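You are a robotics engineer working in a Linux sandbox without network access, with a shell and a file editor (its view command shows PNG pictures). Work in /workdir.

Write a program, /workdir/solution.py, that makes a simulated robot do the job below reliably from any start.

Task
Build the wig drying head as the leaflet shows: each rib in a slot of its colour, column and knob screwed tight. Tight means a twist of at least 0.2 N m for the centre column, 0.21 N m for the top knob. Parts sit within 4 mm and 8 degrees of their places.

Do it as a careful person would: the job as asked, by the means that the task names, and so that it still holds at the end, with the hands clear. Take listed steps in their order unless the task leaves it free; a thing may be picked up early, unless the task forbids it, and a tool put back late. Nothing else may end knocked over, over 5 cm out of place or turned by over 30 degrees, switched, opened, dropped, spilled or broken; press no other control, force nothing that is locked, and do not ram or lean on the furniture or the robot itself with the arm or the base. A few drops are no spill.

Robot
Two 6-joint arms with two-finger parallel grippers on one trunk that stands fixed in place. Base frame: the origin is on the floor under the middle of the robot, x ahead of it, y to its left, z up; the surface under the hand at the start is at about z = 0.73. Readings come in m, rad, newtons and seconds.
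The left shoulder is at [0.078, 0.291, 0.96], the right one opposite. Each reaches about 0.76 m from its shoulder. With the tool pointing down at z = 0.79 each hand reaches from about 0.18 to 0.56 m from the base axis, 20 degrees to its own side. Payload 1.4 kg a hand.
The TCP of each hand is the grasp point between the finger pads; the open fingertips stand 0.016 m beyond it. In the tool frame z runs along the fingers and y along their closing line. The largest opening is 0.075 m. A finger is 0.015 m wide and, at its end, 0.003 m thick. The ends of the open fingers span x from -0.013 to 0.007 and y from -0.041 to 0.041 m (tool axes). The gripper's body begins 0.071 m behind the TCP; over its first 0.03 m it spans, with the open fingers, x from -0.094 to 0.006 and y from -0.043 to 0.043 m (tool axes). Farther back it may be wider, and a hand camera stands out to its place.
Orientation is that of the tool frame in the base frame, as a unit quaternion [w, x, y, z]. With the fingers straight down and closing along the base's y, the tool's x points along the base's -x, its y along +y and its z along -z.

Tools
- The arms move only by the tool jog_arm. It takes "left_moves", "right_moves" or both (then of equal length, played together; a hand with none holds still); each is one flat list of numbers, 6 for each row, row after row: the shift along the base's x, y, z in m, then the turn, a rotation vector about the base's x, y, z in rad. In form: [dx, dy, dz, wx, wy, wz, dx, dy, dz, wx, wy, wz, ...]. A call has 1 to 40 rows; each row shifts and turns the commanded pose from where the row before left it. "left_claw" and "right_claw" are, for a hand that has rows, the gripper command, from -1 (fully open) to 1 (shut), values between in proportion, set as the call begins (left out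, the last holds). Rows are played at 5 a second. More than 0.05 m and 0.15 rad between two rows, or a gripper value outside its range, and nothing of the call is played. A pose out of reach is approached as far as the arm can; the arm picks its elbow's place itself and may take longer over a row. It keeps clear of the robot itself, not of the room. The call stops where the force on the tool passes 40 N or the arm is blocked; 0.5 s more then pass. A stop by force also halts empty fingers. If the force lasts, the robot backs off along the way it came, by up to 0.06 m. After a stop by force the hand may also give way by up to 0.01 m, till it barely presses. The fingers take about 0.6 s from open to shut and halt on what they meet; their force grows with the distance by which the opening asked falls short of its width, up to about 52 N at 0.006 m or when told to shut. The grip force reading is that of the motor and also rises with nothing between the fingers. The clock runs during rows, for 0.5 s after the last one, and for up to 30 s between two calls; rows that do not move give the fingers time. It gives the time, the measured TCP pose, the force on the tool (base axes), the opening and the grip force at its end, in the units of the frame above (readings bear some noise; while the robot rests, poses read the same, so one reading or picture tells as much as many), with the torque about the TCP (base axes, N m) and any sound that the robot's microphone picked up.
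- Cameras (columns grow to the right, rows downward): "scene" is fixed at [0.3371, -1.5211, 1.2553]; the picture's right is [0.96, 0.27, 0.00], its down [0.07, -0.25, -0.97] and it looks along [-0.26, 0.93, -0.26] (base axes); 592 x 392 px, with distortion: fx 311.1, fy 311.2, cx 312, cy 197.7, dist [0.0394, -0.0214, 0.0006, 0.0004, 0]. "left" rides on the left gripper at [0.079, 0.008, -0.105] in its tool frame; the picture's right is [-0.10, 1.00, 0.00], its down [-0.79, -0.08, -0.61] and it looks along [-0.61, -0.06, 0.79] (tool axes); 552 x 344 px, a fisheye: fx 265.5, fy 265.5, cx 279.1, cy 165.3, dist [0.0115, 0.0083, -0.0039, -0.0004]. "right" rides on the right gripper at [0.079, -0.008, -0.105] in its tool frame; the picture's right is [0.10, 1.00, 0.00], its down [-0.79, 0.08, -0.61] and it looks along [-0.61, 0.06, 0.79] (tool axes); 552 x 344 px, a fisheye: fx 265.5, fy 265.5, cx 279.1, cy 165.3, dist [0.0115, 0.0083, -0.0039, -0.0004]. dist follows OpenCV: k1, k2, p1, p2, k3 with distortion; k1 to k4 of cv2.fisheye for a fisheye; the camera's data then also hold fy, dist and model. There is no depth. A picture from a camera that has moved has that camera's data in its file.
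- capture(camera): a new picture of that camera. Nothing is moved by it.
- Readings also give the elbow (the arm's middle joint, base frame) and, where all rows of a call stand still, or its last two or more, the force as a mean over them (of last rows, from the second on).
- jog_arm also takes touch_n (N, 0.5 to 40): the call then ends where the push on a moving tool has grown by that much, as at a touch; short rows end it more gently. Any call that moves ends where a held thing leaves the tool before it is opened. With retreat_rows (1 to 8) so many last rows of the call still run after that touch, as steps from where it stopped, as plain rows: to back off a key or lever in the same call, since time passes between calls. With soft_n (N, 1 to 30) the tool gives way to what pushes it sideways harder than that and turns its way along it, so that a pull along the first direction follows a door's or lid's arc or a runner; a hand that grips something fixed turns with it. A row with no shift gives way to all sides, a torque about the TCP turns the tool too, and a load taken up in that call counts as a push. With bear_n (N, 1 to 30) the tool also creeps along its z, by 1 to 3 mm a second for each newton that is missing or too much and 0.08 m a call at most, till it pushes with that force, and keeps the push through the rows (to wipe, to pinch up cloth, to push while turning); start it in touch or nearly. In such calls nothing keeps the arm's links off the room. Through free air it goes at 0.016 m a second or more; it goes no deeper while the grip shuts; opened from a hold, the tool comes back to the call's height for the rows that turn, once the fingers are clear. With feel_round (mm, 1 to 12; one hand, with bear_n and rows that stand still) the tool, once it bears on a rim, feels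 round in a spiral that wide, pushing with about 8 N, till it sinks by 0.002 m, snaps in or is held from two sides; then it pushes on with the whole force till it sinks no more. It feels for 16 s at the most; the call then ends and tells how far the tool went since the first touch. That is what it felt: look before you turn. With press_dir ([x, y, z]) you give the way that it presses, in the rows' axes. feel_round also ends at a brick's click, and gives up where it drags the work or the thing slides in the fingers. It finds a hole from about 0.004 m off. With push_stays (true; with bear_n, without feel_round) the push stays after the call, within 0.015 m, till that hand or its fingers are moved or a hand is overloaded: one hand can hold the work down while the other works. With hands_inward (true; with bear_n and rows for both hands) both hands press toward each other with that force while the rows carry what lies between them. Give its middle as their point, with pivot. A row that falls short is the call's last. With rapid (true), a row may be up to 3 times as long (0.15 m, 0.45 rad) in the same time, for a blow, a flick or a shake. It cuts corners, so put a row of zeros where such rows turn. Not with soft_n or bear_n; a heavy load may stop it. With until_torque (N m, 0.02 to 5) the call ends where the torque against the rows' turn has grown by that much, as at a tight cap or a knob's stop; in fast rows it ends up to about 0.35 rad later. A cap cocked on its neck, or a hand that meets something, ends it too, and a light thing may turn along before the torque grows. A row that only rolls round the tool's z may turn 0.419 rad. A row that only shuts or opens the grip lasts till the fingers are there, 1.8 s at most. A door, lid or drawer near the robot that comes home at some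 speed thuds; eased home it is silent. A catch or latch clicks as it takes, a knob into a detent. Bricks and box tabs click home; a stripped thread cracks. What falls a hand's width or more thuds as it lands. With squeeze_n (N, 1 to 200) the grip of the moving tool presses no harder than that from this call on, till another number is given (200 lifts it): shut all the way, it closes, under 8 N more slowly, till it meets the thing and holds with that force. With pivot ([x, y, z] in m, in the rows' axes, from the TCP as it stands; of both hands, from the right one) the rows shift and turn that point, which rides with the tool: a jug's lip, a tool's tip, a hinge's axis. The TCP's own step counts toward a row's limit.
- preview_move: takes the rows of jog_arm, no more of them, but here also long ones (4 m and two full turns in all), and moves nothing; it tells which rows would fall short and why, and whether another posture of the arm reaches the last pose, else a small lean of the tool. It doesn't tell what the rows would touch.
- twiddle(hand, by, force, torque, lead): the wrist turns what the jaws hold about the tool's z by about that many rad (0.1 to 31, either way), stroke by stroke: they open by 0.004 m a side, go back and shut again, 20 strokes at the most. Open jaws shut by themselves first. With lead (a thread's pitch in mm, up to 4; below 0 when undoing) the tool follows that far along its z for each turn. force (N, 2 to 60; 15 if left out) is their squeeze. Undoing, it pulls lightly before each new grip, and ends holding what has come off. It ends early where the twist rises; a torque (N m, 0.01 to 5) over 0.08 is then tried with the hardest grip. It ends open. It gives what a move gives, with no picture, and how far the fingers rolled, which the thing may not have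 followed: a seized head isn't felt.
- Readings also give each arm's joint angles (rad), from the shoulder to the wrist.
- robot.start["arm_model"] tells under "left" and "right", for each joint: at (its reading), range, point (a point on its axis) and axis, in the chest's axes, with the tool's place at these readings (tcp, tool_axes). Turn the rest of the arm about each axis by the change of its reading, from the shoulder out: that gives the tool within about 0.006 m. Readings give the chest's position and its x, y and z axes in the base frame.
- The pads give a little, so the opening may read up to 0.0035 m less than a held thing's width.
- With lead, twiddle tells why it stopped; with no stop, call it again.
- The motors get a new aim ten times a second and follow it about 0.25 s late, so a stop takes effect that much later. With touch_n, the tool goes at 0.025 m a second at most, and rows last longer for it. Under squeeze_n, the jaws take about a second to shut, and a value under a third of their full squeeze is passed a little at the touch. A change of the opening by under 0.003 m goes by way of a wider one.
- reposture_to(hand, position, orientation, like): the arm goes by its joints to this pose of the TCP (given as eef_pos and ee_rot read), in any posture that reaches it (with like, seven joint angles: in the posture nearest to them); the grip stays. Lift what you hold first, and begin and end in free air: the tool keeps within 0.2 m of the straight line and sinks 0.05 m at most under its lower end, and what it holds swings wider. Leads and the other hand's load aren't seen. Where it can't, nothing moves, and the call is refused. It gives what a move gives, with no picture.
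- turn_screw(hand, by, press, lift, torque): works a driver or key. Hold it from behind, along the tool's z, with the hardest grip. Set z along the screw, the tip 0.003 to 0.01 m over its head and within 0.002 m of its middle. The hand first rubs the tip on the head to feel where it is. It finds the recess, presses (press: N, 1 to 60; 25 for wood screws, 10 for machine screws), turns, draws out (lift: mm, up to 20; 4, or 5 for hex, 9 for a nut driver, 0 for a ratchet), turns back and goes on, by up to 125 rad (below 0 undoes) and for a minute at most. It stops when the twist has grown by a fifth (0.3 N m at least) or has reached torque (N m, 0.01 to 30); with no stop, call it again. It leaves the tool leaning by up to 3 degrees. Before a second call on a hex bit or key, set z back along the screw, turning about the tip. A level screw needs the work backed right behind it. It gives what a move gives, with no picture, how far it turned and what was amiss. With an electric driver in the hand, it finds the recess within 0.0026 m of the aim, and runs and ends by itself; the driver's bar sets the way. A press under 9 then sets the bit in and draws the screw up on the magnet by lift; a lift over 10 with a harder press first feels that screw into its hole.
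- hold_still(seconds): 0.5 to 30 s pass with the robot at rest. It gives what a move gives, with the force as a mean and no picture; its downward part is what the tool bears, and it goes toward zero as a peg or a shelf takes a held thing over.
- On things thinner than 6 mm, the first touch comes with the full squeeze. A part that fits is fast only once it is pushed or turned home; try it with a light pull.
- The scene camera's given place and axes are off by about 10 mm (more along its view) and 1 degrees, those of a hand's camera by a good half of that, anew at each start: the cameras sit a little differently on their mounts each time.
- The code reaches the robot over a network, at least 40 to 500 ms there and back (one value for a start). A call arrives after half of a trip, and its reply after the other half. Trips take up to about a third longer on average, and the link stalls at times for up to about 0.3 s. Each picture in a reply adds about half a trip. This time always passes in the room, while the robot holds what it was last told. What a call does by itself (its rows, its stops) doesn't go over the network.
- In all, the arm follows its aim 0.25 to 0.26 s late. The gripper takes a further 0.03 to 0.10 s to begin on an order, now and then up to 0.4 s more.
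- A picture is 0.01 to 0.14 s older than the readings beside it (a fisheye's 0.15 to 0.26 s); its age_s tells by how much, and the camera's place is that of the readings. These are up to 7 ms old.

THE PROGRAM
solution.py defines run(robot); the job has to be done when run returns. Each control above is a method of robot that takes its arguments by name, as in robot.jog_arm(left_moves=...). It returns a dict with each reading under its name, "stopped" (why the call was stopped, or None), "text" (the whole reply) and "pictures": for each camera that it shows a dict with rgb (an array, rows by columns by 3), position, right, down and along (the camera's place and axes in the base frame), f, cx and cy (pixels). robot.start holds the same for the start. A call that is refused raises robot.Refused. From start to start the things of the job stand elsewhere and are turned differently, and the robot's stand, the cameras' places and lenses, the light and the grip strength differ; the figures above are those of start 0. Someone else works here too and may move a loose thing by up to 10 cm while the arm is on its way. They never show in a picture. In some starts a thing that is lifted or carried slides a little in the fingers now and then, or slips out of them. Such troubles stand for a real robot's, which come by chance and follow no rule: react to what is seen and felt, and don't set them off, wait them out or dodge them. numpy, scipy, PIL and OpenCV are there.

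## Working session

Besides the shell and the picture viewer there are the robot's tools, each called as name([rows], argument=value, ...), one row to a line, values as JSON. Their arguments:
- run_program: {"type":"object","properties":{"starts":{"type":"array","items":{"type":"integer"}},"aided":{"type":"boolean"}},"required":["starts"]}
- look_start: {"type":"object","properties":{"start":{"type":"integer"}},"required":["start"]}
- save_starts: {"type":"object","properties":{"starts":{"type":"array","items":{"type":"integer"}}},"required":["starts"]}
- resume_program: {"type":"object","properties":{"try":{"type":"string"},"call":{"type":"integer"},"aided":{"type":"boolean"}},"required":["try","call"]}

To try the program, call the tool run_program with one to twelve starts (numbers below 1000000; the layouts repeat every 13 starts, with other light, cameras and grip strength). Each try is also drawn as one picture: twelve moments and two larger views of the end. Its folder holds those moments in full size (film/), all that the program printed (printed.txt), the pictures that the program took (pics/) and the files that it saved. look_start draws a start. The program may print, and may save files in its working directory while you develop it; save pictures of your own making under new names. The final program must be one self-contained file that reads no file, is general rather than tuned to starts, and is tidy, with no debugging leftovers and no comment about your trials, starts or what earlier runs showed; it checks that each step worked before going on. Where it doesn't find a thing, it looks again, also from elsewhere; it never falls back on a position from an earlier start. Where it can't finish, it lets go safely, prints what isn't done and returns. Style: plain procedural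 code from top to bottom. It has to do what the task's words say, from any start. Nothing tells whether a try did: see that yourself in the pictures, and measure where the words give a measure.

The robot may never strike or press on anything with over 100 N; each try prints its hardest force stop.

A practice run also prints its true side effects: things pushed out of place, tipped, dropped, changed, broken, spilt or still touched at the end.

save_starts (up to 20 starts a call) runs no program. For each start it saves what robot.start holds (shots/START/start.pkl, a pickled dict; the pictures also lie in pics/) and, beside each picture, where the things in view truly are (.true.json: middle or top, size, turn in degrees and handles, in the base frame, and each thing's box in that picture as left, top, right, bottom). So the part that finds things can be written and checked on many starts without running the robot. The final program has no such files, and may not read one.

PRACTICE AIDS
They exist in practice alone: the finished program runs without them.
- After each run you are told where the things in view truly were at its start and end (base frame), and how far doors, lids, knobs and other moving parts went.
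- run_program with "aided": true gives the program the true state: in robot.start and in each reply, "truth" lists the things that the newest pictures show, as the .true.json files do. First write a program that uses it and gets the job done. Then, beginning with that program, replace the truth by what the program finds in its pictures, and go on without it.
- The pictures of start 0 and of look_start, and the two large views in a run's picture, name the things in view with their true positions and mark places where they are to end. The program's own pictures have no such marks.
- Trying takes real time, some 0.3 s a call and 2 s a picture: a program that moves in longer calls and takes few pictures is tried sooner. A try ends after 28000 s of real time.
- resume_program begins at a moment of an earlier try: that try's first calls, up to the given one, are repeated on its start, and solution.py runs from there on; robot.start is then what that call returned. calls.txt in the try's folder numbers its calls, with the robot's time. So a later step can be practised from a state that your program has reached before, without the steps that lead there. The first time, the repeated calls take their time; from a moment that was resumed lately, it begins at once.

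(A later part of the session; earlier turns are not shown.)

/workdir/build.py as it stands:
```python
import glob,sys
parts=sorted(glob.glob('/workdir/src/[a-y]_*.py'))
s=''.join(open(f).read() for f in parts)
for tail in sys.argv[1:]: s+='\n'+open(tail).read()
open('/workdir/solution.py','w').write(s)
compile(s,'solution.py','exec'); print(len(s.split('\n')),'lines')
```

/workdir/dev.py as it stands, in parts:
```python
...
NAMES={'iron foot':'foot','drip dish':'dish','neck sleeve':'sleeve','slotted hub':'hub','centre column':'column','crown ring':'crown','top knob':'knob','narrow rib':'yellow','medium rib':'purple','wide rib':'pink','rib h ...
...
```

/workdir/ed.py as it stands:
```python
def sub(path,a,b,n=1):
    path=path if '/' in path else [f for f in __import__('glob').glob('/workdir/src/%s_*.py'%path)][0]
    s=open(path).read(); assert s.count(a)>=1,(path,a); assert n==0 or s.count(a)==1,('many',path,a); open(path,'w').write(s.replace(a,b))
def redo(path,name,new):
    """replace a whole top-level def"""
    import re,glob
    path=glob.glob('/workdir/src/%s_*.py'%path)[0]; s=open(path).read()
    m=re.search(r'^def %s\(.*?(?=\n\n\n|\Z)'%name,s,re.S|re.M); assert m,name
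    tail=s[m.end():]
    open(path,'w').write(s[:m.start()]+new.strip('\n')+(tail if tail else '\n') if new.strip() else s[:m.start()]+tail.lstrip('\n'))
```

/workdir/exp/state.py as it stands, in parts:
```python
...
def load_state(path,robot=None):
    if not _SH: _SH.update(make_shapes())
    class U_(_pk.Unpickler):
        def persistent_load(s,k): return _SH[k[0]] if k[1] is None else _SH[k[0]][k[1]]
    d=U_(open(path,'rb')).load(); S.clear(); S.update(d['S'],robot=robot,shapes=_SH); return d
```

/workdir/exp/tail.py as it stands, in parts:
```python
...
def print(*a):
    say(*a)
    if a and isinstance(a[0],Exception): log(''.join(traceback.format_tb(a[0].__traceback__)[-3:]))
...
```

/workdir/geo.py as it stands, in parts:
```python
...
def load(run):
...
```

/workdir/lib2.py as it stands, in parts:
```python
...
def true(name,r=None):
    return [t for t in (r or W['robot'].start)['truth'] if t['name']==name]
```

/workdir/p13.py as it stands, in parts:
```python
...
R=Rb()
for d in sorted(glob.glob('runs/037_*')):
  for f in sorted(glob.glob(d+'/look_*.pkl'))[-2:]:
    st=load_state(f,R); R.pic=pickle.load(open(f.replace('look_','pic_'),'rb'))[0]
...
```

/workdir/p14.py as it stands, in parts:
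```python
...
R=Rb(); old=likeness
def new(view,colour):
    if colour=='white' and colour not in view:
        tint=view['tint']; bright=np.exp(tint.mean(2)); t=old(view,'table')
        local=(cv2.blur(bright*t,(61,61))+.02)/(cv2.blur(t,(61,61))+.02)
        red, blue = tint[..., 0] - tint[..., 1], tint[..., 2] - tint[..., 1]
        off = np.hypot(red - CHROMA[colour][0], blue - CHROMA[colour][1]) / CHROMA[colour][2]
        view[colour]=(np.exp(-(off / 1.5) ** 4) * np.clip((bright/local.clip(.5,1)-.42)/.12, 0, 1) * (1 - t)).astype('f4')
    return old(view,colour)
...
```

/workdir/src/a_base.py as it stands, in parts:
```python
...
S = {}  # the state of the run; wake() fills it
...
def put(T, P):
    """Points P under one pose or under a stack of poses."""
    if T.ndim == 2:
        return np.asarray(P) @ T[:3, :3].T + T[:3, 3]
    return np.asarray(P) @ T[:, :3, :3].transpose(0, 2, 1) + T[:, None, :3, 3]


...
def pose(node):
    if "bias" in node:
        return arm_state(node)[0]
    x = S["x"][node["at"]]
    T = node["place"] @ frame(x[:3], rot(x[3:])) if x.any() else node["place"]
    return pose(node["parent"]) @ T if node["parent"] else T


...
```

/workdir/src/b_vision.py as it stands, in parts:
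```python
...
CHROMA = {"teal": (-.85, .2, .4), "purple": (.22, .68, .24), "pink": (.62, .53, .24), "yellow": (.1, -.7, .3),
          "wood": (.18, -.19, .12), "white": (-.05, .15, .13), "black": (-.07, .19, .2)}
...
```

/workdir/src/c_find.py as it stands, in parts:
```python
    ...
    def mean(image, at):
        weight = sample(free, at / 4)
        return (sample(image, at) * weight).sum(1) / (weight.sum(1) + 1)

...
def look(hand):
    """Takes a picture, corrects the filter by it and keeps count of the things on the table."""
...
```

View /workdir/v/a.png

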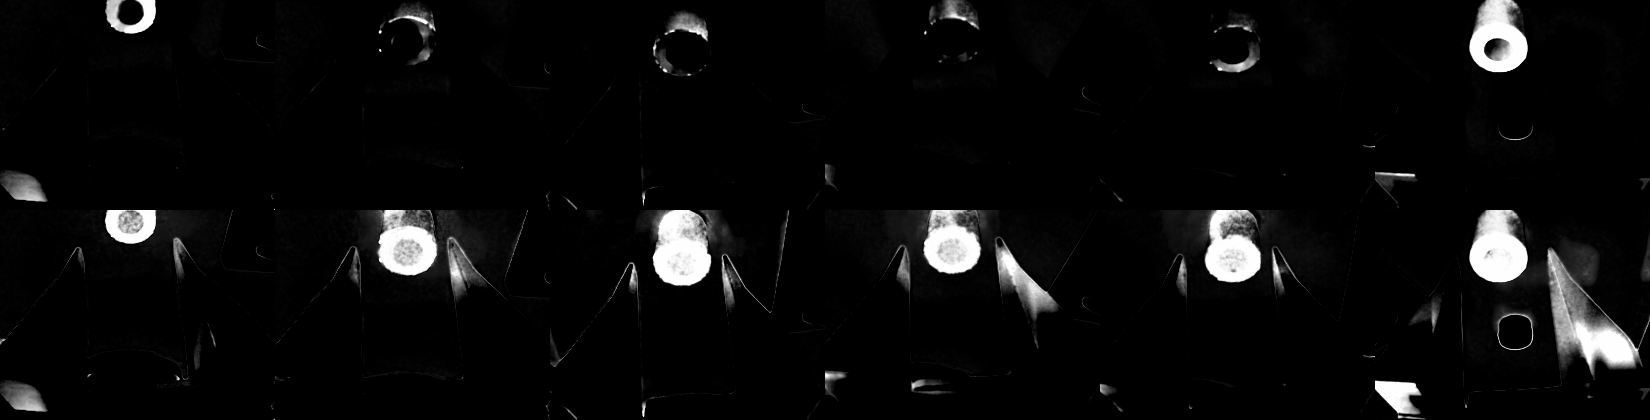

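```bash
cd /workdir && cat > p15.py <<'E'
exec(open("/workdir/p14.py").read().split("ims=[]")[0])
def err(t,truth):
    c=[u for u in truth if NAMES.get(u['name'])==t['name']]
    if not c: return np.nan
    P=t['shape'][0]['corners']; m=put(pose(t),(P.min(0)+P.max(0))/2); return min(norm(m-u['centre']) for u in c)*1e3
rows=[]
for d in sorted(glob.glob('runs/037_*'))[int(sys.argv[1])::2]:
  fs=sorted(glob.glob(d+'/look_*.pkl'))
  for f in fs[:8]+fs[8:60:2]+fs[-34:-10:2]:
    out=[];have=[]
    for likeness in (old,new):
        st=load_state(f,R); R.pic,truth=pickle.load(open(f.replace('look_','pic_'),'rb'))
        v=look(st['hand']); out.append({e['node']['name']:(e['support'],pose(e['node'])[:3,3]*1e3) for e in v['edges'] if e['node']['name'] in('sleeve','hub','crown')})
        have.append({t['name']:round(err(t,truth),0) for t in S['things'] if t['name'] in('sleeve','hub','crown')})
    if set(have[0])!=set(have[1]): print(f[-21:],have,flush=True)
    for k in set(out[0])&set(out[1]):
        rows.append((k,out[0][k][0],out[1][k][0],norm(out[0][k][1]-out[1][k][1])))
        if rows[-1][3]>1.5 or rows[-1][2]<rows[-1][1]-.15: print('  ',f[-21:],k,np.round(rows[-1][1:],2),have[0].get(k),have[1].get(k),flush=True)
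for k in ('sleeve','hub','crown'):
    a=np.array([r[1:] for r in rows if r[0]==k]); print(k,len(a),a.mean(0).round(2),(a[:,:2]<.4).sum(0))
E
(timeout 570 python3 p15.py 0 > v/r0.txt &  timeout 570 python3 p15.py 1 > v/r1.txt; wait); cat v/r0.txt v/r1.txt | sed 's/np.float64//g'
```

```text
sleeve 90 [0.62 0.66 0.01] [15  9]
hub 156 [0.8 0.8 0. ] [3 3]
crown 138 [0.81 0.81 0.  ] [1 1]
start121/look_003.pkl [{'crown': (762.0)}, {'sleeve': (5.0)}]
start135/look_005.pkl [{'sleeve': (7.0)}, {'crown': (757.0)}]
sleeve 91 [0.67 0.71 0.02] [11 10]
hub 180 [0.84 0.85 0.  ] [1 1]
crown 141 [0.83 0.84 0.  ] [1 1]
```

```bash
cd /workdir && python3 - <<'E'
from ed import *
sub('b','''            off = np.hypot(red - CHROMA''','''            if colour == "white":  # it may lie in a shadow, and is then as much darker as the table round it
                table = likeness(view, "table")
                bright /= ((cv2.blur(bright * table, (61, 61)) + .02) / (cv2.blur(table, (61, 61)) + .02)).clip(.5, 1)
            off = np.hypot(red - CHROMA''')
E
awk 'length>120{print FILENAME":"FNR": "length}' src/*.py; python3 build.py && python3 p14.py && cat smoke.py && (time python3 fake.py 2 | grep -v "^   [twp]" | tail -22) 2>&1
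```

```text
2166 lines
120 69 ['0.79', '0.79']
120 71 ['0.79', '0.79']
121 81 ['0.80', '0.80']
122 239 ['0.62', '0.62']
127 72 ['0.63', '0.63']
127 84 ['0.68', '0.68']
"""runs solution.py's tail offline: kinematic robot, pictures replayed from a run"""
import sys,os,pickle,glob,runpy,numpy as np
os.makedirs('/tmp/smoke',exist_ok=True); os.chdir('/tmp/smoke')
G=runpy.run_path('/workdir/solution.py'); g=G['run'].__globals__
pics=[pickle.load(open(f,'rb')) for f in sorted(glob.glob('/workdir/runs/028_start9/pic_*.pkl'))[:6]]
class R:
    class Refused(Exception): pass
    start=pickle.load(open('/workdir/shots/9/start.pkl','rb')); n=0
    def capture(s,camera):
        if not pics: raise RuntimeError('smoke test over')
        p,t=pics.pop(0); return {'pictures':{camera:p},'truth':t}
    def preview_move(s,**k): return {'text':'ok'}
    def jog_arm(s,**k):
        r={'stopped':None,'text':'','clock':1}
        for h in g['HANDS']:
            a=g['S']['arm'][h]; q=a['goal']; T=g['chain'](h,q[None])[0][0]; x,y,z,w=g['Rotation'].from_matrix(T[:3,:3]).as_quat()
            r.update({h+'_joint angles':np.insert(q,2,0),h+'_eef_pos':T[:3,3],h+'_ee_rot':[w,x,y,z],h+'_opening':.075,h+'_ft_force':[0,0,0],h+'_torque':[0,0,0],h+'_finger_force':0})
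        return r
G['run'](R()); print(open('log.txt').read()[:1500])
2 column cpu 8.1 sim 37
   stroke left [  72 -144] 0
the column is tight: 0.42 N m
2 screw column cpu 4.8 sim 118
2 rib cpu 13.3 sim 52
2 rib cpu 13.3 sim 45
2 rib cpu 9.9 sim 45
2 rib cpu 12.0 sim 43
      way 2.9 s 4
2 rib cpu 12.1 sim 30
2 rib cpu 9.2 sim 39
2 rib cpu 7.8 sim 34
      way 2.0 s 2
      way 1.8 s 3
2 rib cpu 11.7 sim 35
2 crown cpu 23.0 sim 37
2 knob cpu 9.8 sim 45
   stroke left [  72 -144] 0
the knob is tight: 0.42 N m
2 screw knob cpu 4.0 sim 116
[]
total 2 cpu 171 sim 817 calls 345 looks 134

real	2m52.703s
user	2m50.159s
sys	0m0.509s
```

```bash
cd /workdir && python3 build.py && cp -r src old/src_038 && tail -5 solution.py
```

```text
2166 lines
        print("not done:", ", ".join(steps))
    elif faults:
        print("not in place:", ", ".join(faults))
    else:
        print("the head is built")
```

run_program(starts=[1001,1002,1003,1004,1005,1006,1007,1008,1009,1010,1011,1012])

```text
start 1001: the program ran to its end; ended at 1369 s after 609 calls; force stops 0; side effects: none; picture: runs/038_start1001/film.png
truly, at the start (base frame, m): iron foot middle [0.476, 0.07, 0.786], turned -19.0 degrees; drip dish middle [0.254, 0.158, 0.739], turned -55.0 degrees; neck sleeve middle [0.234, 0.305, 0.75], turned -81.0 degrees; slotted hub middle [0.471, -0.155, 0.743], turned -39.0 degrees; narrow rib middle [0.359, 0.293, 0.8], turned 20.0 degrees; medium rib middle [0.332, 0.379, 0.8], turned 20.0 degrees; wide rib middle [0.352, 0.339, 0.8], turned 20.0 degrees; medium rib middle [0.379, 0.252, 0.8], turned 20.0 degrees; narrow rib middle [0.721, -0.094, 0.8], turned 43.0 degrees; medium rib middle [0.693, -0.058, 0.8], turned 43.0 degrees; wide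 rib middle [0.789, -0.153, 0.8], turned 43.0 degrees; medium rib middle [0.755, -0.124, 0.8], turned 43.0 degrees; crown ring middle [0.66, -0.273, 0.736], turned -22.0 degrees; centre column middle [0.519, -0.297, 0.791], turned -68.0 degrees; top knob middle [0.177, 0.419, 0.739], turned -21.0 degrees; rib holder middle [0.358, 0.317, 0.739], turned -70.0 degrees
truly, at the end (base frame, m): iron foot middle [0.321, 0.038, 0.786], turned -23.0 degrees; drip dish middle [0.321, 0.039, 0.755], turned 55.0 degrees; slotted hub middle [0.321, 0.038, 0.817], turned -27.0 degrees; narrow rib middle [0.362, 0.017, 0.868], turned -27.0 degrees; medium rib middle [0.337, -0.01, 0.868], turned -72.0 degrees; wide rib middle [0.296, -0.011, 0.868], turned -118.0 degrees; medium rib middle [0.37, 0.054, 0.868], turned 18.0 degrees; narrow rib middle [0.28, 0.059, 0.868], turned 153.0 degrees; medium rib middle [0.273, 0.023, 0.868], turned -163.0 degrees; wide rib middle [0.347, 0.087, 0.868], turned 62.0 degrees; medium rib middle [0.306, 0.086, 0.868], turned 108.0 degrees; crown ring middle [0.322, 0.039, 0.935], turned 57.0 degrees; centre column middle [0.321, 0.038, 0.891], turned -15.0 degrees; top knob middle [0.321, 0.038, 0.95], turned 52.0 degrees; rib holder middle [0.358, 0.317, 0.739], turned -70.0 degrees
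the column is tight: 0.35 N m
the knob is tight: 0.33 N m
the head is built

start 1002: the program ran to its end; ended at 1216 s after 587 calls; force stops 0; side effects: none; picture: runs/038_start1002/film.png
truly, at the start (base frame, m): iron foot middle [0.47, 0.065, 0.786], turned -55.0 degrees; drip dish middle [0.254, 0.158, 0.739], turned -55.0 degrees; neck sleeve middle [0.222, 0.279, 0.75], turned -91.0 degrees; slotted hub middle [0.474, -0.155, 0.743], turned -52.0 degrees; narrow rib middle [0.405, 0.355, 0.8], turned 15.0 degrees; medium rib middle [0.387, 0.443, 0.8], turned 15.0 degrees; wide rib middle [0.404, 0.401, 0.8], turned 15.0 degrees; medium rib middle [0.422, 0.313, 0.8], turned 15.0 degrees; narrow rib middle [0.674, -0.104, 0.8], turned 36.0 degrees; medium rib middle [0.651, -0.064, 0.8], turned 36.0 degrees; wide rib middle [0.735, -0.17, 0.8], turned 36.0 degrees; medium rib middle [0.705, -0.137, 0.8], turned 36.0 degrees; crown ring middle [0.675, -0.329, 0.736], turned -25.0 degrees; centre column middle [0.533, -0.342, 0.791], turned -38.0 degrees; top knob middle [0.219, 0.353, 0.739], turned -38.0 degrees; rib holder middle [0.407, 0.379, 0.739], turned -75.0 degrees
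truly, at the end (base frame, m): iron foot middle [0.321, 0.038, 0.786], turned -70.0 degrees; drip dish middle [0.32, 0.039, 0.755], turned -156.0 degrees; slotted hub middle [0.321, 0.037, 0.817], turned -72.0 degrees; narrow rib middle [0.334, -0.006, 0.868], turned -72.0 degrees; medium rib middle [0.366, 0.014, 0.868], turned -28.0 degrees; wide rib middle [0.374, 0.054, 0.868], turned 18.0 degrees; medium rib middle [0.297, -0.008, 0.868], turned -118.0 degrees; narrow rib middle [0.307, 0.081, 0.868], turned 107.0 degrees; medium rib middle [0.344, 0.083, 0.868], turned 63.0 degrees; wide rib middle [0.268, 0.021, 0.868], turned -163.0 degrees; medium rib middle [0.276, 0.061, 0.868], turned 152.0 degrees; crown ring middle [0.322, 0.038, 0.935], turned 30.0 degrees; centre column middle [0.321, 0.038, 0.891], turned 18.0 degrees; top knob middle [0.321, 0.038, 0.95], turned 43.0 degrees; rib holder middle [0.407, 0.379, 0.739], turned -75.0 degrees
the left arm would meet the robot
the column is tight: 0.31 N m
the knob is tight: 0.31 N m
the head is built

start 1003: the program ran to its end; ended at 1242 s after 653 calls; force stops 0; side effects: none; picture: runs/038_start1003/film.png
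truly, at the start (base frame, m): iron foot middle [0.483, 0.034, 0.786], turned -93.0 degrees; drip dish middle [0.254, 0.158, 0.739], turned -55.0 degrees; neck sleeve middle [0.2, 0.288, 0.75], turned -57.0 degrees; slotted hub middle [0.473, -0.158, 0.743], turned -56.0 degrees; narrow rib middle [0.365, 0.289, 0.8], turned 27.0 degrees; medium rib middle [0.329, 0.372, 0.8], turned 27.0 degrees; wide rib middle [0.353, 0.334, 0.8], turned 27.0 degrees; medium rib middle [0.389, 0.251, 0.8], turned 27.0 degrees; narrow rib middle [0.653, -0.11, 0.8], turned 42.0 degrees; medium rib middle [0.626, -0.073, 0.8], turned 42.0 degrees; wide rib middle [0.721, -0.17, 0.8], turned 42.0 degrees; medium rib middle [0.687, -0.14, 0.8], turned 42.0 degrees; crown ring middle [0.714, -0.309, 0.736], turned -24.0 degrees; centre column middle [0.542, -0.311, 0.791], turned -22.0 degrees; top knob middle [0.273, 0.465, 0.739], turned -85.0 degrees; rib holder middle [0.362, 0.313, 0.739], turned -63.0 degrees
truly, at the end (base frame, m): iron foot middle [0.324, 0.032, 0.786], turned -71.0 degrees; drip dish middle [0.324, 0.033, 0.755], turned 85.0 degrees; neck sleeve middle [0.324, 0.032, 0.784], turned 7.0 degrees; slotted hub middle [0.324, 0.032, 0.817], turned -74.0 degrees; narrow rib middle [0.337, -0.013, 0.868], turned -74.0 degrees; medium rib middle [0.369, 0.007, 0.868], turned -29.0 degrees; wide rib middle [0.378, 0.048, 0.868], turned 16.0 degrees; medium rib middle [0.3, -0.013, 0.868], turned -119.0 degrees; narrow rib middle [0.311, 0.076, 0.868], turned 106.0 degrees; medium rib middle [0.348, 0.076, 0.868], turned 61.0 degrees; wide rib middle [0.271, 0.016, 0.868], turned -164.0 degrees; medium rib middle [0.28, 0.056, 0.868], turned 151.0 degrees;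 crown ring middle [0.325, 0.032, 0.935], turned 60.0 degrees; centre column middle [0.324, 0.032, 0.891], turned 31.0 degrees; top knob middle [0.324, 0.032, 0.95], turned 131.0 degrees; rib holder middle [0.362, 0.313, 0.739], turned -63.0 degrees
the column is tight: 0.32 N m
the knob is tight: 0.35 N m
the head is built

start 1004: the program ran to its end; ended at 1197 s after 618 calls; force stops 0; side effects: none; picture: runs/038_start1004/film.png
truly, at the start (base frame, m): iron foot middle [0.47, 0.065, 0.786], turned -55.0 degrees; drip dish middle [0.254, 0.158, 0.739], turned -55.0 degrees; neck sleeve middle [0.279, 0.298, 0.75], turned -91.0 degrees; slotted hub middle [0.497, -0.158, 0.743], turned -67.0 degrees; narrow rib middle [0.395, 0.33, 0.8], turned 5.0 degrees; medium rib middle [0.391, 0.421, 0.8], turned 5.0 degrees; wide rib middle [0.4, 0.376, 0.8], turned 5.0 degrees; medium rib middle [0.404, 0.286, 0.8], turned 5.0 degrees; narrow rib middle [0.693, -0.122, 0.8], turned 47.0 degrees; medium rib middle [0.663, -0.088, 0.8], turned 47.0 degrees; wide rib middle [0.766, -0.176, 0.8], turned 47.0 degrees; medium rib middle [0.73, -0.149, 0.8], turned 47.0 degrees; crown ring middle [0.603, -0.322, 0.736], turned -51.0 degrees; centre column middle [0.507, -0.323, 0.791], turned -80.0 degrees; top knob middle [0.257, 0.357, 0.739], turned -33.0 degrees; rib holder middle [0.401, 0.354, 0.739], turned -85.0 degrees
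truly, at the end (base frame, m): iron foot middle [0.316, 0.039, 0.786], turned -69.0 degrees; drip dish middle [0.315, 0.039, 0.755], turned 128.0 degrees; slotted hub middle [0.317, 0.038, 0.817], turned -72.0 degrees; narrow rib middle [0.331, -0.005, 0.868], turned -72.0 degrees; medium rib middle [0.294, -0.007, 0.868], turned -117.0 degrees; wide rib middle [0.37, 0.056, 0.868], turned 18.0 degrees; medium rib middle [0.362, 0.016, 0.868], turned -27.0 degrees; narrow rib middle [0.302, 0.082, 0.868], turned 108.0 degrees; medium rib middle [0.339, 0.084, 0.868], turned 63.0 degrees; wide rib middle [0.264, 0.021, 0.868], turned -162.0 degrees; medium rib middle [0.272, 0.061, 0.868], turned 153.0 degrees; crown ring middle [0.316, 0.038, 0.935], turned -23.0 degrees; centre column middle [0.316, 0.039, 0.891], turned -26.0 degrees; top knob middle [0.316, 0.039, 0.95], turned 70.0 degrees; rib holder middle [0.401, 0.354, 0.739], turned -85.0 degrees
the column is tight: 0.32 N m
the knob is tight: 0.31 N m
the head is built

start 1005: the program ran to its end; ended at 1272 s after 611 calls; force stops 0; side effects: none; picture: runs/038_start1005/film.png
truly, at the start (base frame, m): iron foot middle [0.47, 0.065, 0.786], turned -55.0 degrees; drip dish middle [0.254, 0.158, 0.739], turned -55.0 degrees; neck sleeve middle [0.254, 0.333, 0.75], turned -79.0 degrees; slotted hub middle [0.494, -0.153, 0.743], turned -80.0 degrees; narrow rib middle [0.368, 0.333, 0.8], turned 14.0 degrees; medium rib middle [0.351, 0.422, 0.8], turned 14.0 degrees; wide rib middle [0.367, 0.379, 0.8], turned 14.0 degrees; medium rib middle [0.384, 0.291, 0.8], turned 14.0 degrees; narrow rib middle [0.701, -0.089, 0.8], turned 17.0 degrees; medium rib middle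 [0.692, -0.045, 0.8], turned 17.0 degrees; wide rib middle [0.737, -0.172, 0.8], turned 17.0 degrees; medium rib middle [0.719, -0.131, 0.8], turned 17.0 degrees; crown ring middle [0.636, -0.301, 0.736], turned -73.0 degrees; centre column middle [0.506, -0.274, 0.791], turned -20.0 degrees; top knob middle [0.223, 0.397, 0.739], turned -20.0 degrees; rib holder middle [0.37, 0.357, 0.739], turned -76.0 degrees
truly, at the end (base frame, m): iron foot middle [0.325, 0.045, 0.786], turned -71.0 degrees; drip dish middle [0.325, 0.046, 0.755], turned 127.0 degrees; slotted hub middle [0.325, 0.045, 0.817], turned -74.0 degrees; narrow rib middle [0.338, 0.001, 0.868], turned -74.0 degrees; medium rib middle [0.37, 0.021, 0.868], turned -28.0 degrees; wide rib middle [0.379, 0.061, 0.868], turned 16.0 degrees; medium rib middle [0.301, 0.0, 0.868], turned -119.0 degrees; narrow rib middle [0.312, 0.089, 0.868], turned 106.0 degrees; medium rib middle [0.281, 0.069, 0.868], turned 151.0 degrees; wide rib middle [0.272, 0.029, 0.868], turned -164.0 degrees; medium rib middle [0.349, 0.09, 0.868], turned 61.0 degrees; crown ring middle [0.325, 0.044, 0.935], turned -6.0 degrees; centre column middle [0.325, 0.045, 0.891], turned 35.0 degrees; top knob middle [0.325, 0.045, 0.95], turned 62.0 degrees; rib holder middle [0.37, 0.357, 0.739], turned -76.0 degrees
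no clear way for the right hand
the column is tight: 0.33 N m
the knob is tight: 0.33 N m
the head is built

start 1006: the program ran to its end; ended at 1327 s after 601 calls; force stops 0; side effects: none; picture: runs/038_start1006/film.png
truly, at the start (base frame, m): iron foot middle [0.474, 0.033, 0.786], turned -73.0 degrees; drip dish middle [0.254, 0.158, 0.739], turned -55.0 degrees; neck sleeve middle [0.247, 0.286, 0.75], turned -45.0 degrees; slotted hub middle [0.481, -0.171, 0.743], turned -55.0 degrees; narrow rib middle [0.373, 0.326, 0.8], turned 9.0 degrees; medium rib middle [0.364, 0.416, 0.8], turned 9.0 degrees; wide rib middle [0.376, 0.372, 0.8], turned 9.0 degrees; medium rib middle [0.385, 0.282, 0.8], turned 9.0 degrees; narrow rib middle [0.687, -0.088, 0.8], turned 16.0 degrees; medium rib middle [0.679, -0.044, 0.8], turned 16.0 degrees; wide rib middle [0.721, -0.172, 0.8], turned 16.0 degrees; medium rib middle [0.704, -0.13, 0.8], turned 16.0 degrees; crown ring middle [0.648, -0.334, 0.736], turned -70.0 degrees; centre column middle [0.506, -0.3, 0.791], turned -46.0 degrees; top knob middle [0.223, 0.408, 0.739], turned -30.0 degrees; rib holder middle [0.377, 0.349, 0.739], turned -81.0 degrees
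truly, at the end (base frame, m): iron foot middle [0.326, 0.046, 0.786], turned -67.0 degrees; drip dish middle [0.326, 0.046, 0.755], turned -137.0 degrees; slotted hub middle [0.326, 0.046, 0.817], turned -70.0 degrees; narrow rib middle [0.341, 0.003, 0.868], turned -71.0 degrees; medium rib middle [0.304, 0.0, 0.868], turned -115.0 degrees; wide rib middle [0.378, 0.065, 0.868], turned 20.0 degrees; medium rib middle [0.372, 0.024, 0.868], turned -26.0 degrees; narrow rib middle [0.31, 0.09, 0.868], turned 109.0 degrees; medium rib middle [0.28, 0.068, 0.868], turned 155.0 degrees; wide rib middle [0.274, 0.028, 0.868], turned -160.0 degrees; medium rib middle [0.348, 0.093, 0.868], turned 65.0 degrees; crown ring middle [0.326, 0.046, 0.935], turned -27.0 degrees; centre column middle [0.326, 0.046, 0.891], turned 7.0 degrees; top knob middle [0.326, 0.046, 0.95], turned -152.0 degrees; rib holder middle [0.377, 0.349, 0.739], turned -81.0 degrees
the column is tight: 0.33 N m
the knob is tight: 0.31 N m
the head is built

start 1007: the program ran to its end; ended at 1358 s after 640 calls; force stops 0; side effects: none; picture: runs/038_start1007/film.png
truly, at the start (base frame, m): iron foot middle [0.457, 0.05, 0.786], turned -90.0 degrees; drip dish middle [0.254, 0.158, 0.739], turned -55.0 degrees; neck sleeve middle [0.232, 0.325, 0.75], turned -22.0 degrees; slotted hub middle [0.474, -0.139, 0.743], turned -91.0 degrees; narrow rib middle [0.418, 0.256, 0.8], turned 68.0 degrees; medium rib middle [0.337, 0.294, 0.8], turned 68.0 degrees; wide rib middle [0.38, 0.282, 0.8], turned 68.0 degrees; medium rib middle [0.462, 0.244, 0.8], turned 68.0 degrees; narrow rib middle [0.702, -0.096, 0.8], turned 14.0 degrees; medium rib middle [0.696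, -0.051, 0.8], turned 14.0 degrees; wide rib middle [0.734, -0.181, 0.8], turned 14.0 degrees; medium rib middle [0.718, -0.138, 0.8], turned 14.0 degrees; crown ring middle [0.682, -0.328, 0.736], turned -21.0 degrees; centre column middle [0.544, -0.334, 0.791], turned -69.0 degrees; top knob middle [0.264, 0.423, 0.739], turned -55.0 degrees; rib holder middle [0.4, 0.272, 0.739], turned -22.0 degrees
truly, at the end (base frame, m): iron foot middle [0.307, 0.023, 0.786], turned -73.0 degrees; drip dish middle [0.306, 0.023, 0.755], turned -126.0 degrees; slotted hub middle [0.307, 0.023, 0.817], turned -75.0 degrees; narrow rib middle [0.318, -0.021, 0.868], turned -75.0 degrees; medium rib middle [0.35, -0.002, 0.868], turned -31.0 degrees; wide rib middle [0.36, 0.037, 0.868], turned 15.0 degrees; medium rib middle [0.281, -0.021, 0.868], turned -120.0 degrees; narrow rib middle [0.295, 0.068, 0.868], turned 105.0 degrees; medium rib middle [0.263, 0.048, 0.868], turned 150.0 degrees; wide rib middle [0.253, 0.009, 0.868], turned -165.0 degrees; medium rib middle [0.332, 0.067, 0.868], turned 60.0 degrees; crown ring middle [0.308, 0.024, 0.935], turned 23.0 degrees; centre column middle [0.307, 0.023, 0.891], turned 1.0 degrees; top knob middle [0.307, 0.023, 0.95], turned 48.0 degrees; rib holder middle [0.4, 0.272, 0.739], turned -22.0 degrees
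the sleeve is not where it was
the column is tight: 0.32 N m
the purple is not where it was
the knob is tight: 0.31 N m
the head is built

start 1008: the program ran to its end; ended at 1167 s after 576 calls; force stops 0; side effects: none; picture: runs/038_start1008/film.png
truly, at the start (base frame, m): iron foot middle [0.47, 0.065, 0.786], turned -55.0 degrees; drip dish middle [0.254, 0.158, 0.739], turned -55.0 degrees; neck sleeve middle [0.235, 0.344, 0.75], turned -20.0 degrees; slotted hub middle [0.48, -0.16, 0.743], turned -55.0 degrees; narrow rib middle [0.412, 0.28, 0.8], turned 64.0 degrees; medium rib middle [0.333, 0.324, 0.8], turned 64.0 degrees; wide rib middle [0.376, 0.309, 0.8], turned 64.0 degrees; medium rib middle [0.454, 0.264, 0.8], turned 64.0 degrees; narrow rib middle [0.669, -0.119, 0.8], turned 34.0 degrees; medium rib middle [0.648, -0.079, 0.8], turned 34.0 degrees; wide rib middle [0.728, -0.188, 0.8], turned 34.0 degrees; medium rib middle [0.699, -0.153, 0.8], turned 34.0 degrees; crown ring middle [0.637, -0.344, 0.736], turned -63.0 degrees; centre column middle [0.549, -0.32, 0.791], turned -67.0 degrees; top knob middle [0.297, 0.431, 0.739], turned -86.0 degrees; rib holder middle [0.395, 0.297, 0.739], turned -26.0 degrees
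truly, at the end (base frame, m): iron foot middle [0.327, 0.032, 0.786], turned -69.0 degrees; drip dish middle [0.327, 0.033, 0.755], turned 40.0 degrees; slotted hub middle [0.327, 0.032, 0.817], turned -72.0 degrees; narrow rib middle [0.342, -0.012, 0.868], turned -72.0 degrees; medium rib middle [0.373, 0.009, 0.868], turned -27.0 degrees; wide rib middle [0.38, 0.049, 0.868], turned 18.0 degrees; medium rib middle [0.304, -0.014, 0.868], turned -117.0 degrees; narrow rib middle [0.313, 0.075, 0.868], turned 108.0 degrees; medium rib middle [0.35, 0.077, 0.868], turned 63.0 degrees; wide rib middle [0.274, 0.015, 0.868], turned -162.0 degrees; medium rib middle [0.282, 0.055, 0.868], turned 153.0 degrees; crown ring middle [0.329, 0.032, 0.935], turned -32.0 degrees; centre column middle [0.327, 0.032, 0.891], turned -12.0 degrees; top knob middle [0.327, 0.032, 0.95], turned 137.0 degrees; rib holder middle [0.395, 0.297, 0.739], turned -26.0 degrees
the column is tight: 0.32 N m
the knob is tight: 0.31 N m
the head is built

start 1009: the program ran to its end; ended at 1276 s after 615 calls; force stops 0; side effects: none; picture: runs/038_start1009/film.png
truly, at the start (base frame, m): iron foot middle [0.47, 0.065, 0.786], turned -55.0 degrees; drip dish middle [0.254, 0.158, 0.739], turned -55.0 degrees; neck sleeve middle [0.181, 0.249, 0.75], turned -37.0 degrees; slotted hub middle [0.488, -0.155, 0.743], turned -57.0 degrees; narrow rib middle [0.336, 0.334, 0.8], turned 7.0 degrees; medium rib middle [0.331, 0.424, 0.8], turned 7.0 degrees; wide rib middle [0.341, 0.38, 0.8], turned 7.0 degrees; medium rib middle [0.346, 0.29, 0.8], turned 7.0 degrees; narrow rib middle [0.685, -0.114, 0.8], turned 45.0 degrees; medium rib middle [0.656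, -0.079, 0.8], turned 45.0 degrees; wide rib middle [0.756, -0.17, 0.8], turned 45.0 degrees; medium rib middle [0.72, -0.142, 0.8], turned 45.0 degrees; crown ring middle [0.655, -0.298, 0.736], turned -88.0 degrees; centre column middle [0.523, -0.34, 0.791], turned -51.0 degrees; top knob middle [0.23, 0.466, 0.739], turned -70.0 degrees; rib holder middle [0.341, 0.358, 0.739], turned -83.0 degrees
truly, at the end (base frame, m): iron foot middle [0.334, 0.044, 0.786], turned -68.0 degrees; drip dish middle [0.333, 0.045, 0.755], turned -157.0 degrees; slotted hub middle [0.334, 0.044, 0.817], turned -71.0 degrees; narrow rib middle [0.344, -0.001, 0.868], turned -71.0 degrees; medium rib middle [0.312, -0.001, 0.868], turned -116.0 degrees; wide rib middle [0.387, 0.063, 0.868], turned 19.0 degrees; medium rib middle [0.38, 0.022, 0.868], turned -26.0 degrees; narrow rib middle [0.319, 0.087, 0.868], turned 108.0 degrees; medium rib middle [0.356, 0.09, 0.868], turned 64.0 degrees; wide rib middle [0.281, 0.026, 0.868], turned -162.0 degrees; medium rib middle [0.289, 0.066, 0.868], turned 154.0 degrees; crown ring middle [0.335, 0.044, 0.935], turned -47.0 degrees; centre column middle [0.334, 0.044, 0.891], turned 32.0 degrees; top knob middle [0.334, 0.044, 0.95], turned 21.0 degrees; rib holder middle [0.341, 0.358, 0.739], turned -84.0 degrees
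the column is tight: 0.33 N m
the knob is tight: 0.34 N m
the head is built

start 1010: the program ran to its end; ended at 1344 s after 622 calls; force stops 0; side effects: none; picture: runs/038_start1010/film.png
truly, at the start (base frame, m): iron foot middle [0.47, 0.065, 0.786], turned -55.0 degrees; drip dish middle [0.254, 0.158, 0.739], turned -55.0 degrees; neck sleeve middle [0.252, 0.342, 0.75], turned -27.0 degrees; slotted hub middle [0.481, -0.171, 0.743], turned -55.0 degrees; narrow rib middle [0.35, 0.315, 0.8], turned 3.0 degrees; medium rib middle [0.351, 0.406, 0.8], turned 3.0 degrees; wide rib middle [0.358, 0.361, 0.8], turned 3.0 degrees; medium rib middle [0.357, 0.271, 0.8], turned 3.0 degrees; narrow rib middle [0.664, -0.11, 0.8], turned 58.0 degrees; medium rib middle [0.629, -0.082, 0.8], turned 58.0 degrees; wide rib middle [0.746, -0.149, 0.8], turned 58.0 degrees; medium rib middle [0.705, -0.129, 0.8], turned 58.0 degrees; crown ring middle [0.726, -0.301, 0.736], turned -61.0 degrees; centre column middle [0.523, -0.32, 0.791], turned -47.0 degrees; top knob middle [0.193, 0.327, 0.739], turned -45.0 degrees; rib holder middle [0.357, 0.338, 0.739], turned -87.0 degrees
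truly, at the end (base frame, m): iron foot middle [0.315, 0.039, 0.786], turned -70.0 degrees; drip dish middle [0.315, 0.039, 0.755], turned -170.0 degrees; slotted hub middle [0.315, 0.039, 0.817], turned -74.0 degrees; narrow rib middle [0.328, -0.005, 0.868], turned -74.0 degrees; medium rib middle [0.29, -0.006, 0.868], turned -119.0 degrees; wide rib middle [0.369, 0.055, 0.868], turned 16.0 degrees; medium rib middle [0.359, 0.014, 0.868], turned -29.0 degrees; narrow rib middle [0.303, 0.083, 0.868], turned 106.0 degrees; medium rib middle [0.34, 0.084, 0.868], turned 61.0 degrees; wide rib middle [0.262, 0.024, 0.868], turned -164.0 degrees; medium rib middle [0.27, 0.063, 0.868], turned 151.0 degrees; crown ring middle [0.316, 0.04, 0.935], turned 9.0 degrees; centre column middle [0.315, 0.039, 0.891], turned 20.0 degrees; top knob middle [0.315, 0.039, 0.95], turned 172.0 degrees; rib holder middle [0.357, 0.338, 0.739], turned -87.0 degrees
the column is tight: 0.32 N m
the knob is tight: 0.34 N m
the head is built

start 1011: the program ran to its end; ended at 1182 s after 594 calls; force stops 0; side effects: none; picture: runs/038_start1011/film.png
truly, at the start (base frame, m): iron foot middle [0.453, 0.036, 0.786], turned -83.0 degrees; drip dish middle [0.252, 0.173, 0.739], turned -58.0 degrees; neck sleeve middle [0.25, 0.314, 0.75], turned -83.0 degrees; slotted hub middle [0.481, -0.171, 0.743], turned -55.0 degrees; narrow rib middle [0.401, 0.302, 0.8], turned 30.0 degrees; medium rib middle [0.36, 0.383, 0.8], turned 30.0 degrees; wide rib middle [0.387, 0.346, 0.8], turned 30.0 degrees; medium rib middle [0.428, 0.266, 0.8], turned 30.0 degrees; narrow rib middle [0.664, -0.126, 0.8], turned 2.0 degrees; medium rib middle [0.668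, -0.081, 0.8], turned 2.0 degrees; wide rib middle [0.676, -0.216, 0.8], turned 2.0 degrees; medium rib middle [0.67, -0.171, 0.8], turned 2.0 degrees; crown ring middle [0.67, -0.338, 0.736], turned -34.0 degrees; centre column middle [0.511, -0.334, 0.791], turned -36.0 degrees; top knob middle [0.248, 0.416, 0.739], turned -53.0 degrees; rib holder middle [0.397, 0.326, 0.739], turned -60.0 degrees
truly, at the end (base frame, m): iron foot middle [0.316, 0.039, 0.786], turned -71.0 degrees; drip dish middle [0.316, 0.041, 0.755], turned 67.0 degrees; slotted hub middle [0.316, 0.039, 0.817], turned -74.0 degrees; narrow rib middle [0.329, -0.005, 0.868], turned -74.0 degrees; medium rib middle [0.291, -0.005, 0.868], turned -119.0 degrees; wide rib middle [0.263, 0.024, 0.868], turned -165.0 degrees; medium rib middle [0.361, 0.015, 0.868], turned -29.0 degrees; narrow rib middle [0.303, 0.083, 0.868], turned 106.0 degrees; medium rib middle [0.272, 0.064, 0.868], turned 151.0 degrees; wide rib middle [0.37, 0.054, 0.868], turned 15.0 degrees; medium rib middle [0.341, 0.084, 0.868], turned 61.0 degrees; crown ring middle [0.317, 0.04, 0.935], turned 38.0 degrees; centre column middle [0.316, 0.039, 0.891], turned 17.0 degrees; top knob middle [0.316, 0.039, 0.95], turned 51.0 degrees; rib holder middle [0.397, 0.326, 0.739], turned -60.0 degrees
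the column is tight: 0.31 N m
the knob is tight: 0.32 N m
the head is built

start 1012: the program ran to its end; ended at 1292 s after 591 calls; force stops 0; side effects: none; picture: runs/038_start1012/film.png
truly, at the start (base frame, m): iron foot middle [0.474, 0.071, 0.786], turned -71.0 degrees; drip dish middle [0.254, 0.158, 0.739], turned -55.0 degrees; neck sleeve middle [0.28, 0.295, 0.75], turned -69.0 degrees; slotted hub middle [0.477, -0.155, 0.743], turned -66.0 degrees; narrow rib middle [0.393, 0.334, 0.8], turned 9.0 degrees; medium rib middle [0.383, 0.424, 0.8], turned 9.0 degrees; wide rib middle [0.396, 0.38, 0.8], turned 9.0 degrees; medium rib middle [0.405, 0.29, 0.8], turned 9.0 degrees; narrow rib middle [0.662, -0.151, 0.8], turned 57.0 degrees; medium rib middle [0.627, -0.122, 0.8], turned 57.0 degrees; wide rib middle [0.743, -0.191, 0.8], turned 57.0 degrees; medium rib middle [0.703, -0.171, 0.8], turned 57.0 degrees; crown ring middle [0.601, -0.309, 0.736], turned -63.0 degrees; centre column middle [0.52, -0.34, 0.791], turned -22.0 degrees; top knob middle [0.259, 0.396, 0.739], turned -69.0 degrees; rib holder middle [0.397, 0.358, 0.739], turned -81.0 degrees
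truly, at the end (base frame, m): iron foot middle [0.312, 0.048, 0.786], turned -69.0 degrees; drip dish middle [0.311, 0.049, 0.755], turned -22.0 degrees; slotted hub middle [0.312, 0.048, 0.817], turned -72.0 degrees; narrow rib middle [0.325, 0.004, 0.868], turned -73.0 degrees; medium rib middle [0.288, 0.003, 0.868], turned -118.0 degrees; wide rib middle [0.365, 0.065, 0.868], turned 18.0 degrees; medium rib middle [0.356, 0.024, 0.868], turned -27.0 degrees; narrow rib middle [0.298, 0.091, 0.868], turned 107.0 degrees; medium rib middle [0.335, 0.093, 0.868], turned 63.0 degrees; wide rib middle [0.258, 0.031, 0.868], turned -162.0 degrees; medium rib middle [0.267, 0.071, 0.868], turned 153.0 degrees; crown ring middle [0.312, 0.049, 0.935], turned -19.0 degrees; centre column middle [0.312, 0.048, 0.891], turned 46.0 degrees; top knob middle [0.312, 0.048, 0.95], turned 170.0 degrees; rib holder middle [0.397, 0.358, 0.739], turned -81.0 degrees
the column is tight: 0.34 N m
the knob is tight: 0.32 N m
the head is built
```

```bash
cd /workdir; ls runs/038_start1009 | head; python3 - <<'E'
import pickle,glob,json
f=sorted(glob.glob('/workdir/runs/037_start134/pic_*.pkl'))[-1]
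for u in pickle.load(open(f,'rb'))[1][:5]: print(u)
print(open(glob.glob('/workdir/shots/0/pics/*scene*.true.json')[0]).read()[:700])
E
cat runs/038_start1009/printed.txt | head -20; tail -3 runs/038_start1009/calls.txt | cut -c1-300
```

```text
calls.txt
film
film.png
pics
printed.txt
solution.py
{'name': 'iron foot', 'centre': [0.327, 0.041, 0.786], 'size': [0.144, 0.144, 0.112], 'yaw': -69.0, 'tilt': 0, 'foot_top_z': [0.73, 0.842]}
{'name': 'drip dish', 'centre': [0.326, 0.043, 0.755], 'size': [0.16, 0.156, 0.018], 'yaw': -156.0, 'tilt': 0, 'foot_top_z': [0.746, 0.764]}
{'name': 'neck sleeve', 'centre': [0.326, 0.042, 0.784], 'size': [0.032, 0.032, 0.04], 'yaw': 14.0, 'tilt': 0, 'foot_top_z': [0.764, 0.804]}
{'name': 'slotted hub', 'centre': [0.327, 0.041, 0.817], 'size': [0.139, 0.139, 0.026], 'yaw': -72.0, 'tilt': 0, 'foot_top_z': [0.804, 0.83]}
{'name': 'narrow rib', 'centre': [0.341, -0.003, 0.868], 'size': [0.056, 0.005, 0.129], 'yaw': -72.0, 'tilt': 0, 'foot_top_z': [0.804, 0.933]}
{"time_s": 0.0, "things": [{"name": "iron foot", "centre": [0.476, 0.07, 0.786], "size": [0.144, 0.144, 0.112], "yaw": -19.0, "tilt": 0, "foot_top_z": [0.73, 0.842], "box": [411, 201, 442, 228]}, {"name": "drip dish", "centre": [0.254, 0.158, 0.739], "size": [0.16, 0.156, 0.018], "yaw": -55.0, "tilt": 0, "foot_top_z": [0.73, 0.748], "box": [367, 207, 398, 218]}, {"name": "neck sleeve", "centre": [0.234, 0.305, 0.75], "size": [0.032, 0.032, 0.04], "yaw": -81.0, "tilt": 0, "foot_top_z": [0.73, 0.77], "box": [378, 199, 383, 207]}, {"name": "slotted hub", "centre": [0.471, -0.155, 0.743], "size": [0.139, 0.139, 0.026], "yaw": -39.0, "tilt": 0, "foot_top_z": [0.73, 0.756], "box": [411, 231, 443, 
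the column is tight: 0.33 N m
the knob is tight: 0.34 N m
the head is built
613 1272.9 s jog_arm
614 1273.3 s preview_move
615 1276.4 s jog_arm
```

```bash
cd /workdir && ls runs/038_start1009/pics | tail -6; ls runs/038_start1009/film; python3 - <<'E'
import cv2,numpy as np,glob
fs=sorted(glob.glob('/workdir/runs/038_start1009/pics/*.png'))
print(len(fs))
ims=[cv2.resize(cv2.imread(f),None,fx=1.6,fy=1.6,interpolation=cv2.INTER_CUBIC) for f in (fs[-1],fs[-2],fs[-7],fs[-11])]
cv2.imwrite('/workdir/v/a.png',np.vstack([np.hstack(ims[:2]),np.hstack(ims[2:])]))
E
```

```text
663_left.json
663_left.png
666_left.json
666_left.png
669_right.json
669_right.png
00_0s.png
01_36s.png
02_78s.png
03_141s.png
04_199s.png
05_280s.png
06_405s.png
07_565s.png
08_749s.png
09_935s.png
10_1096s.png
11_1276s.png
145
```

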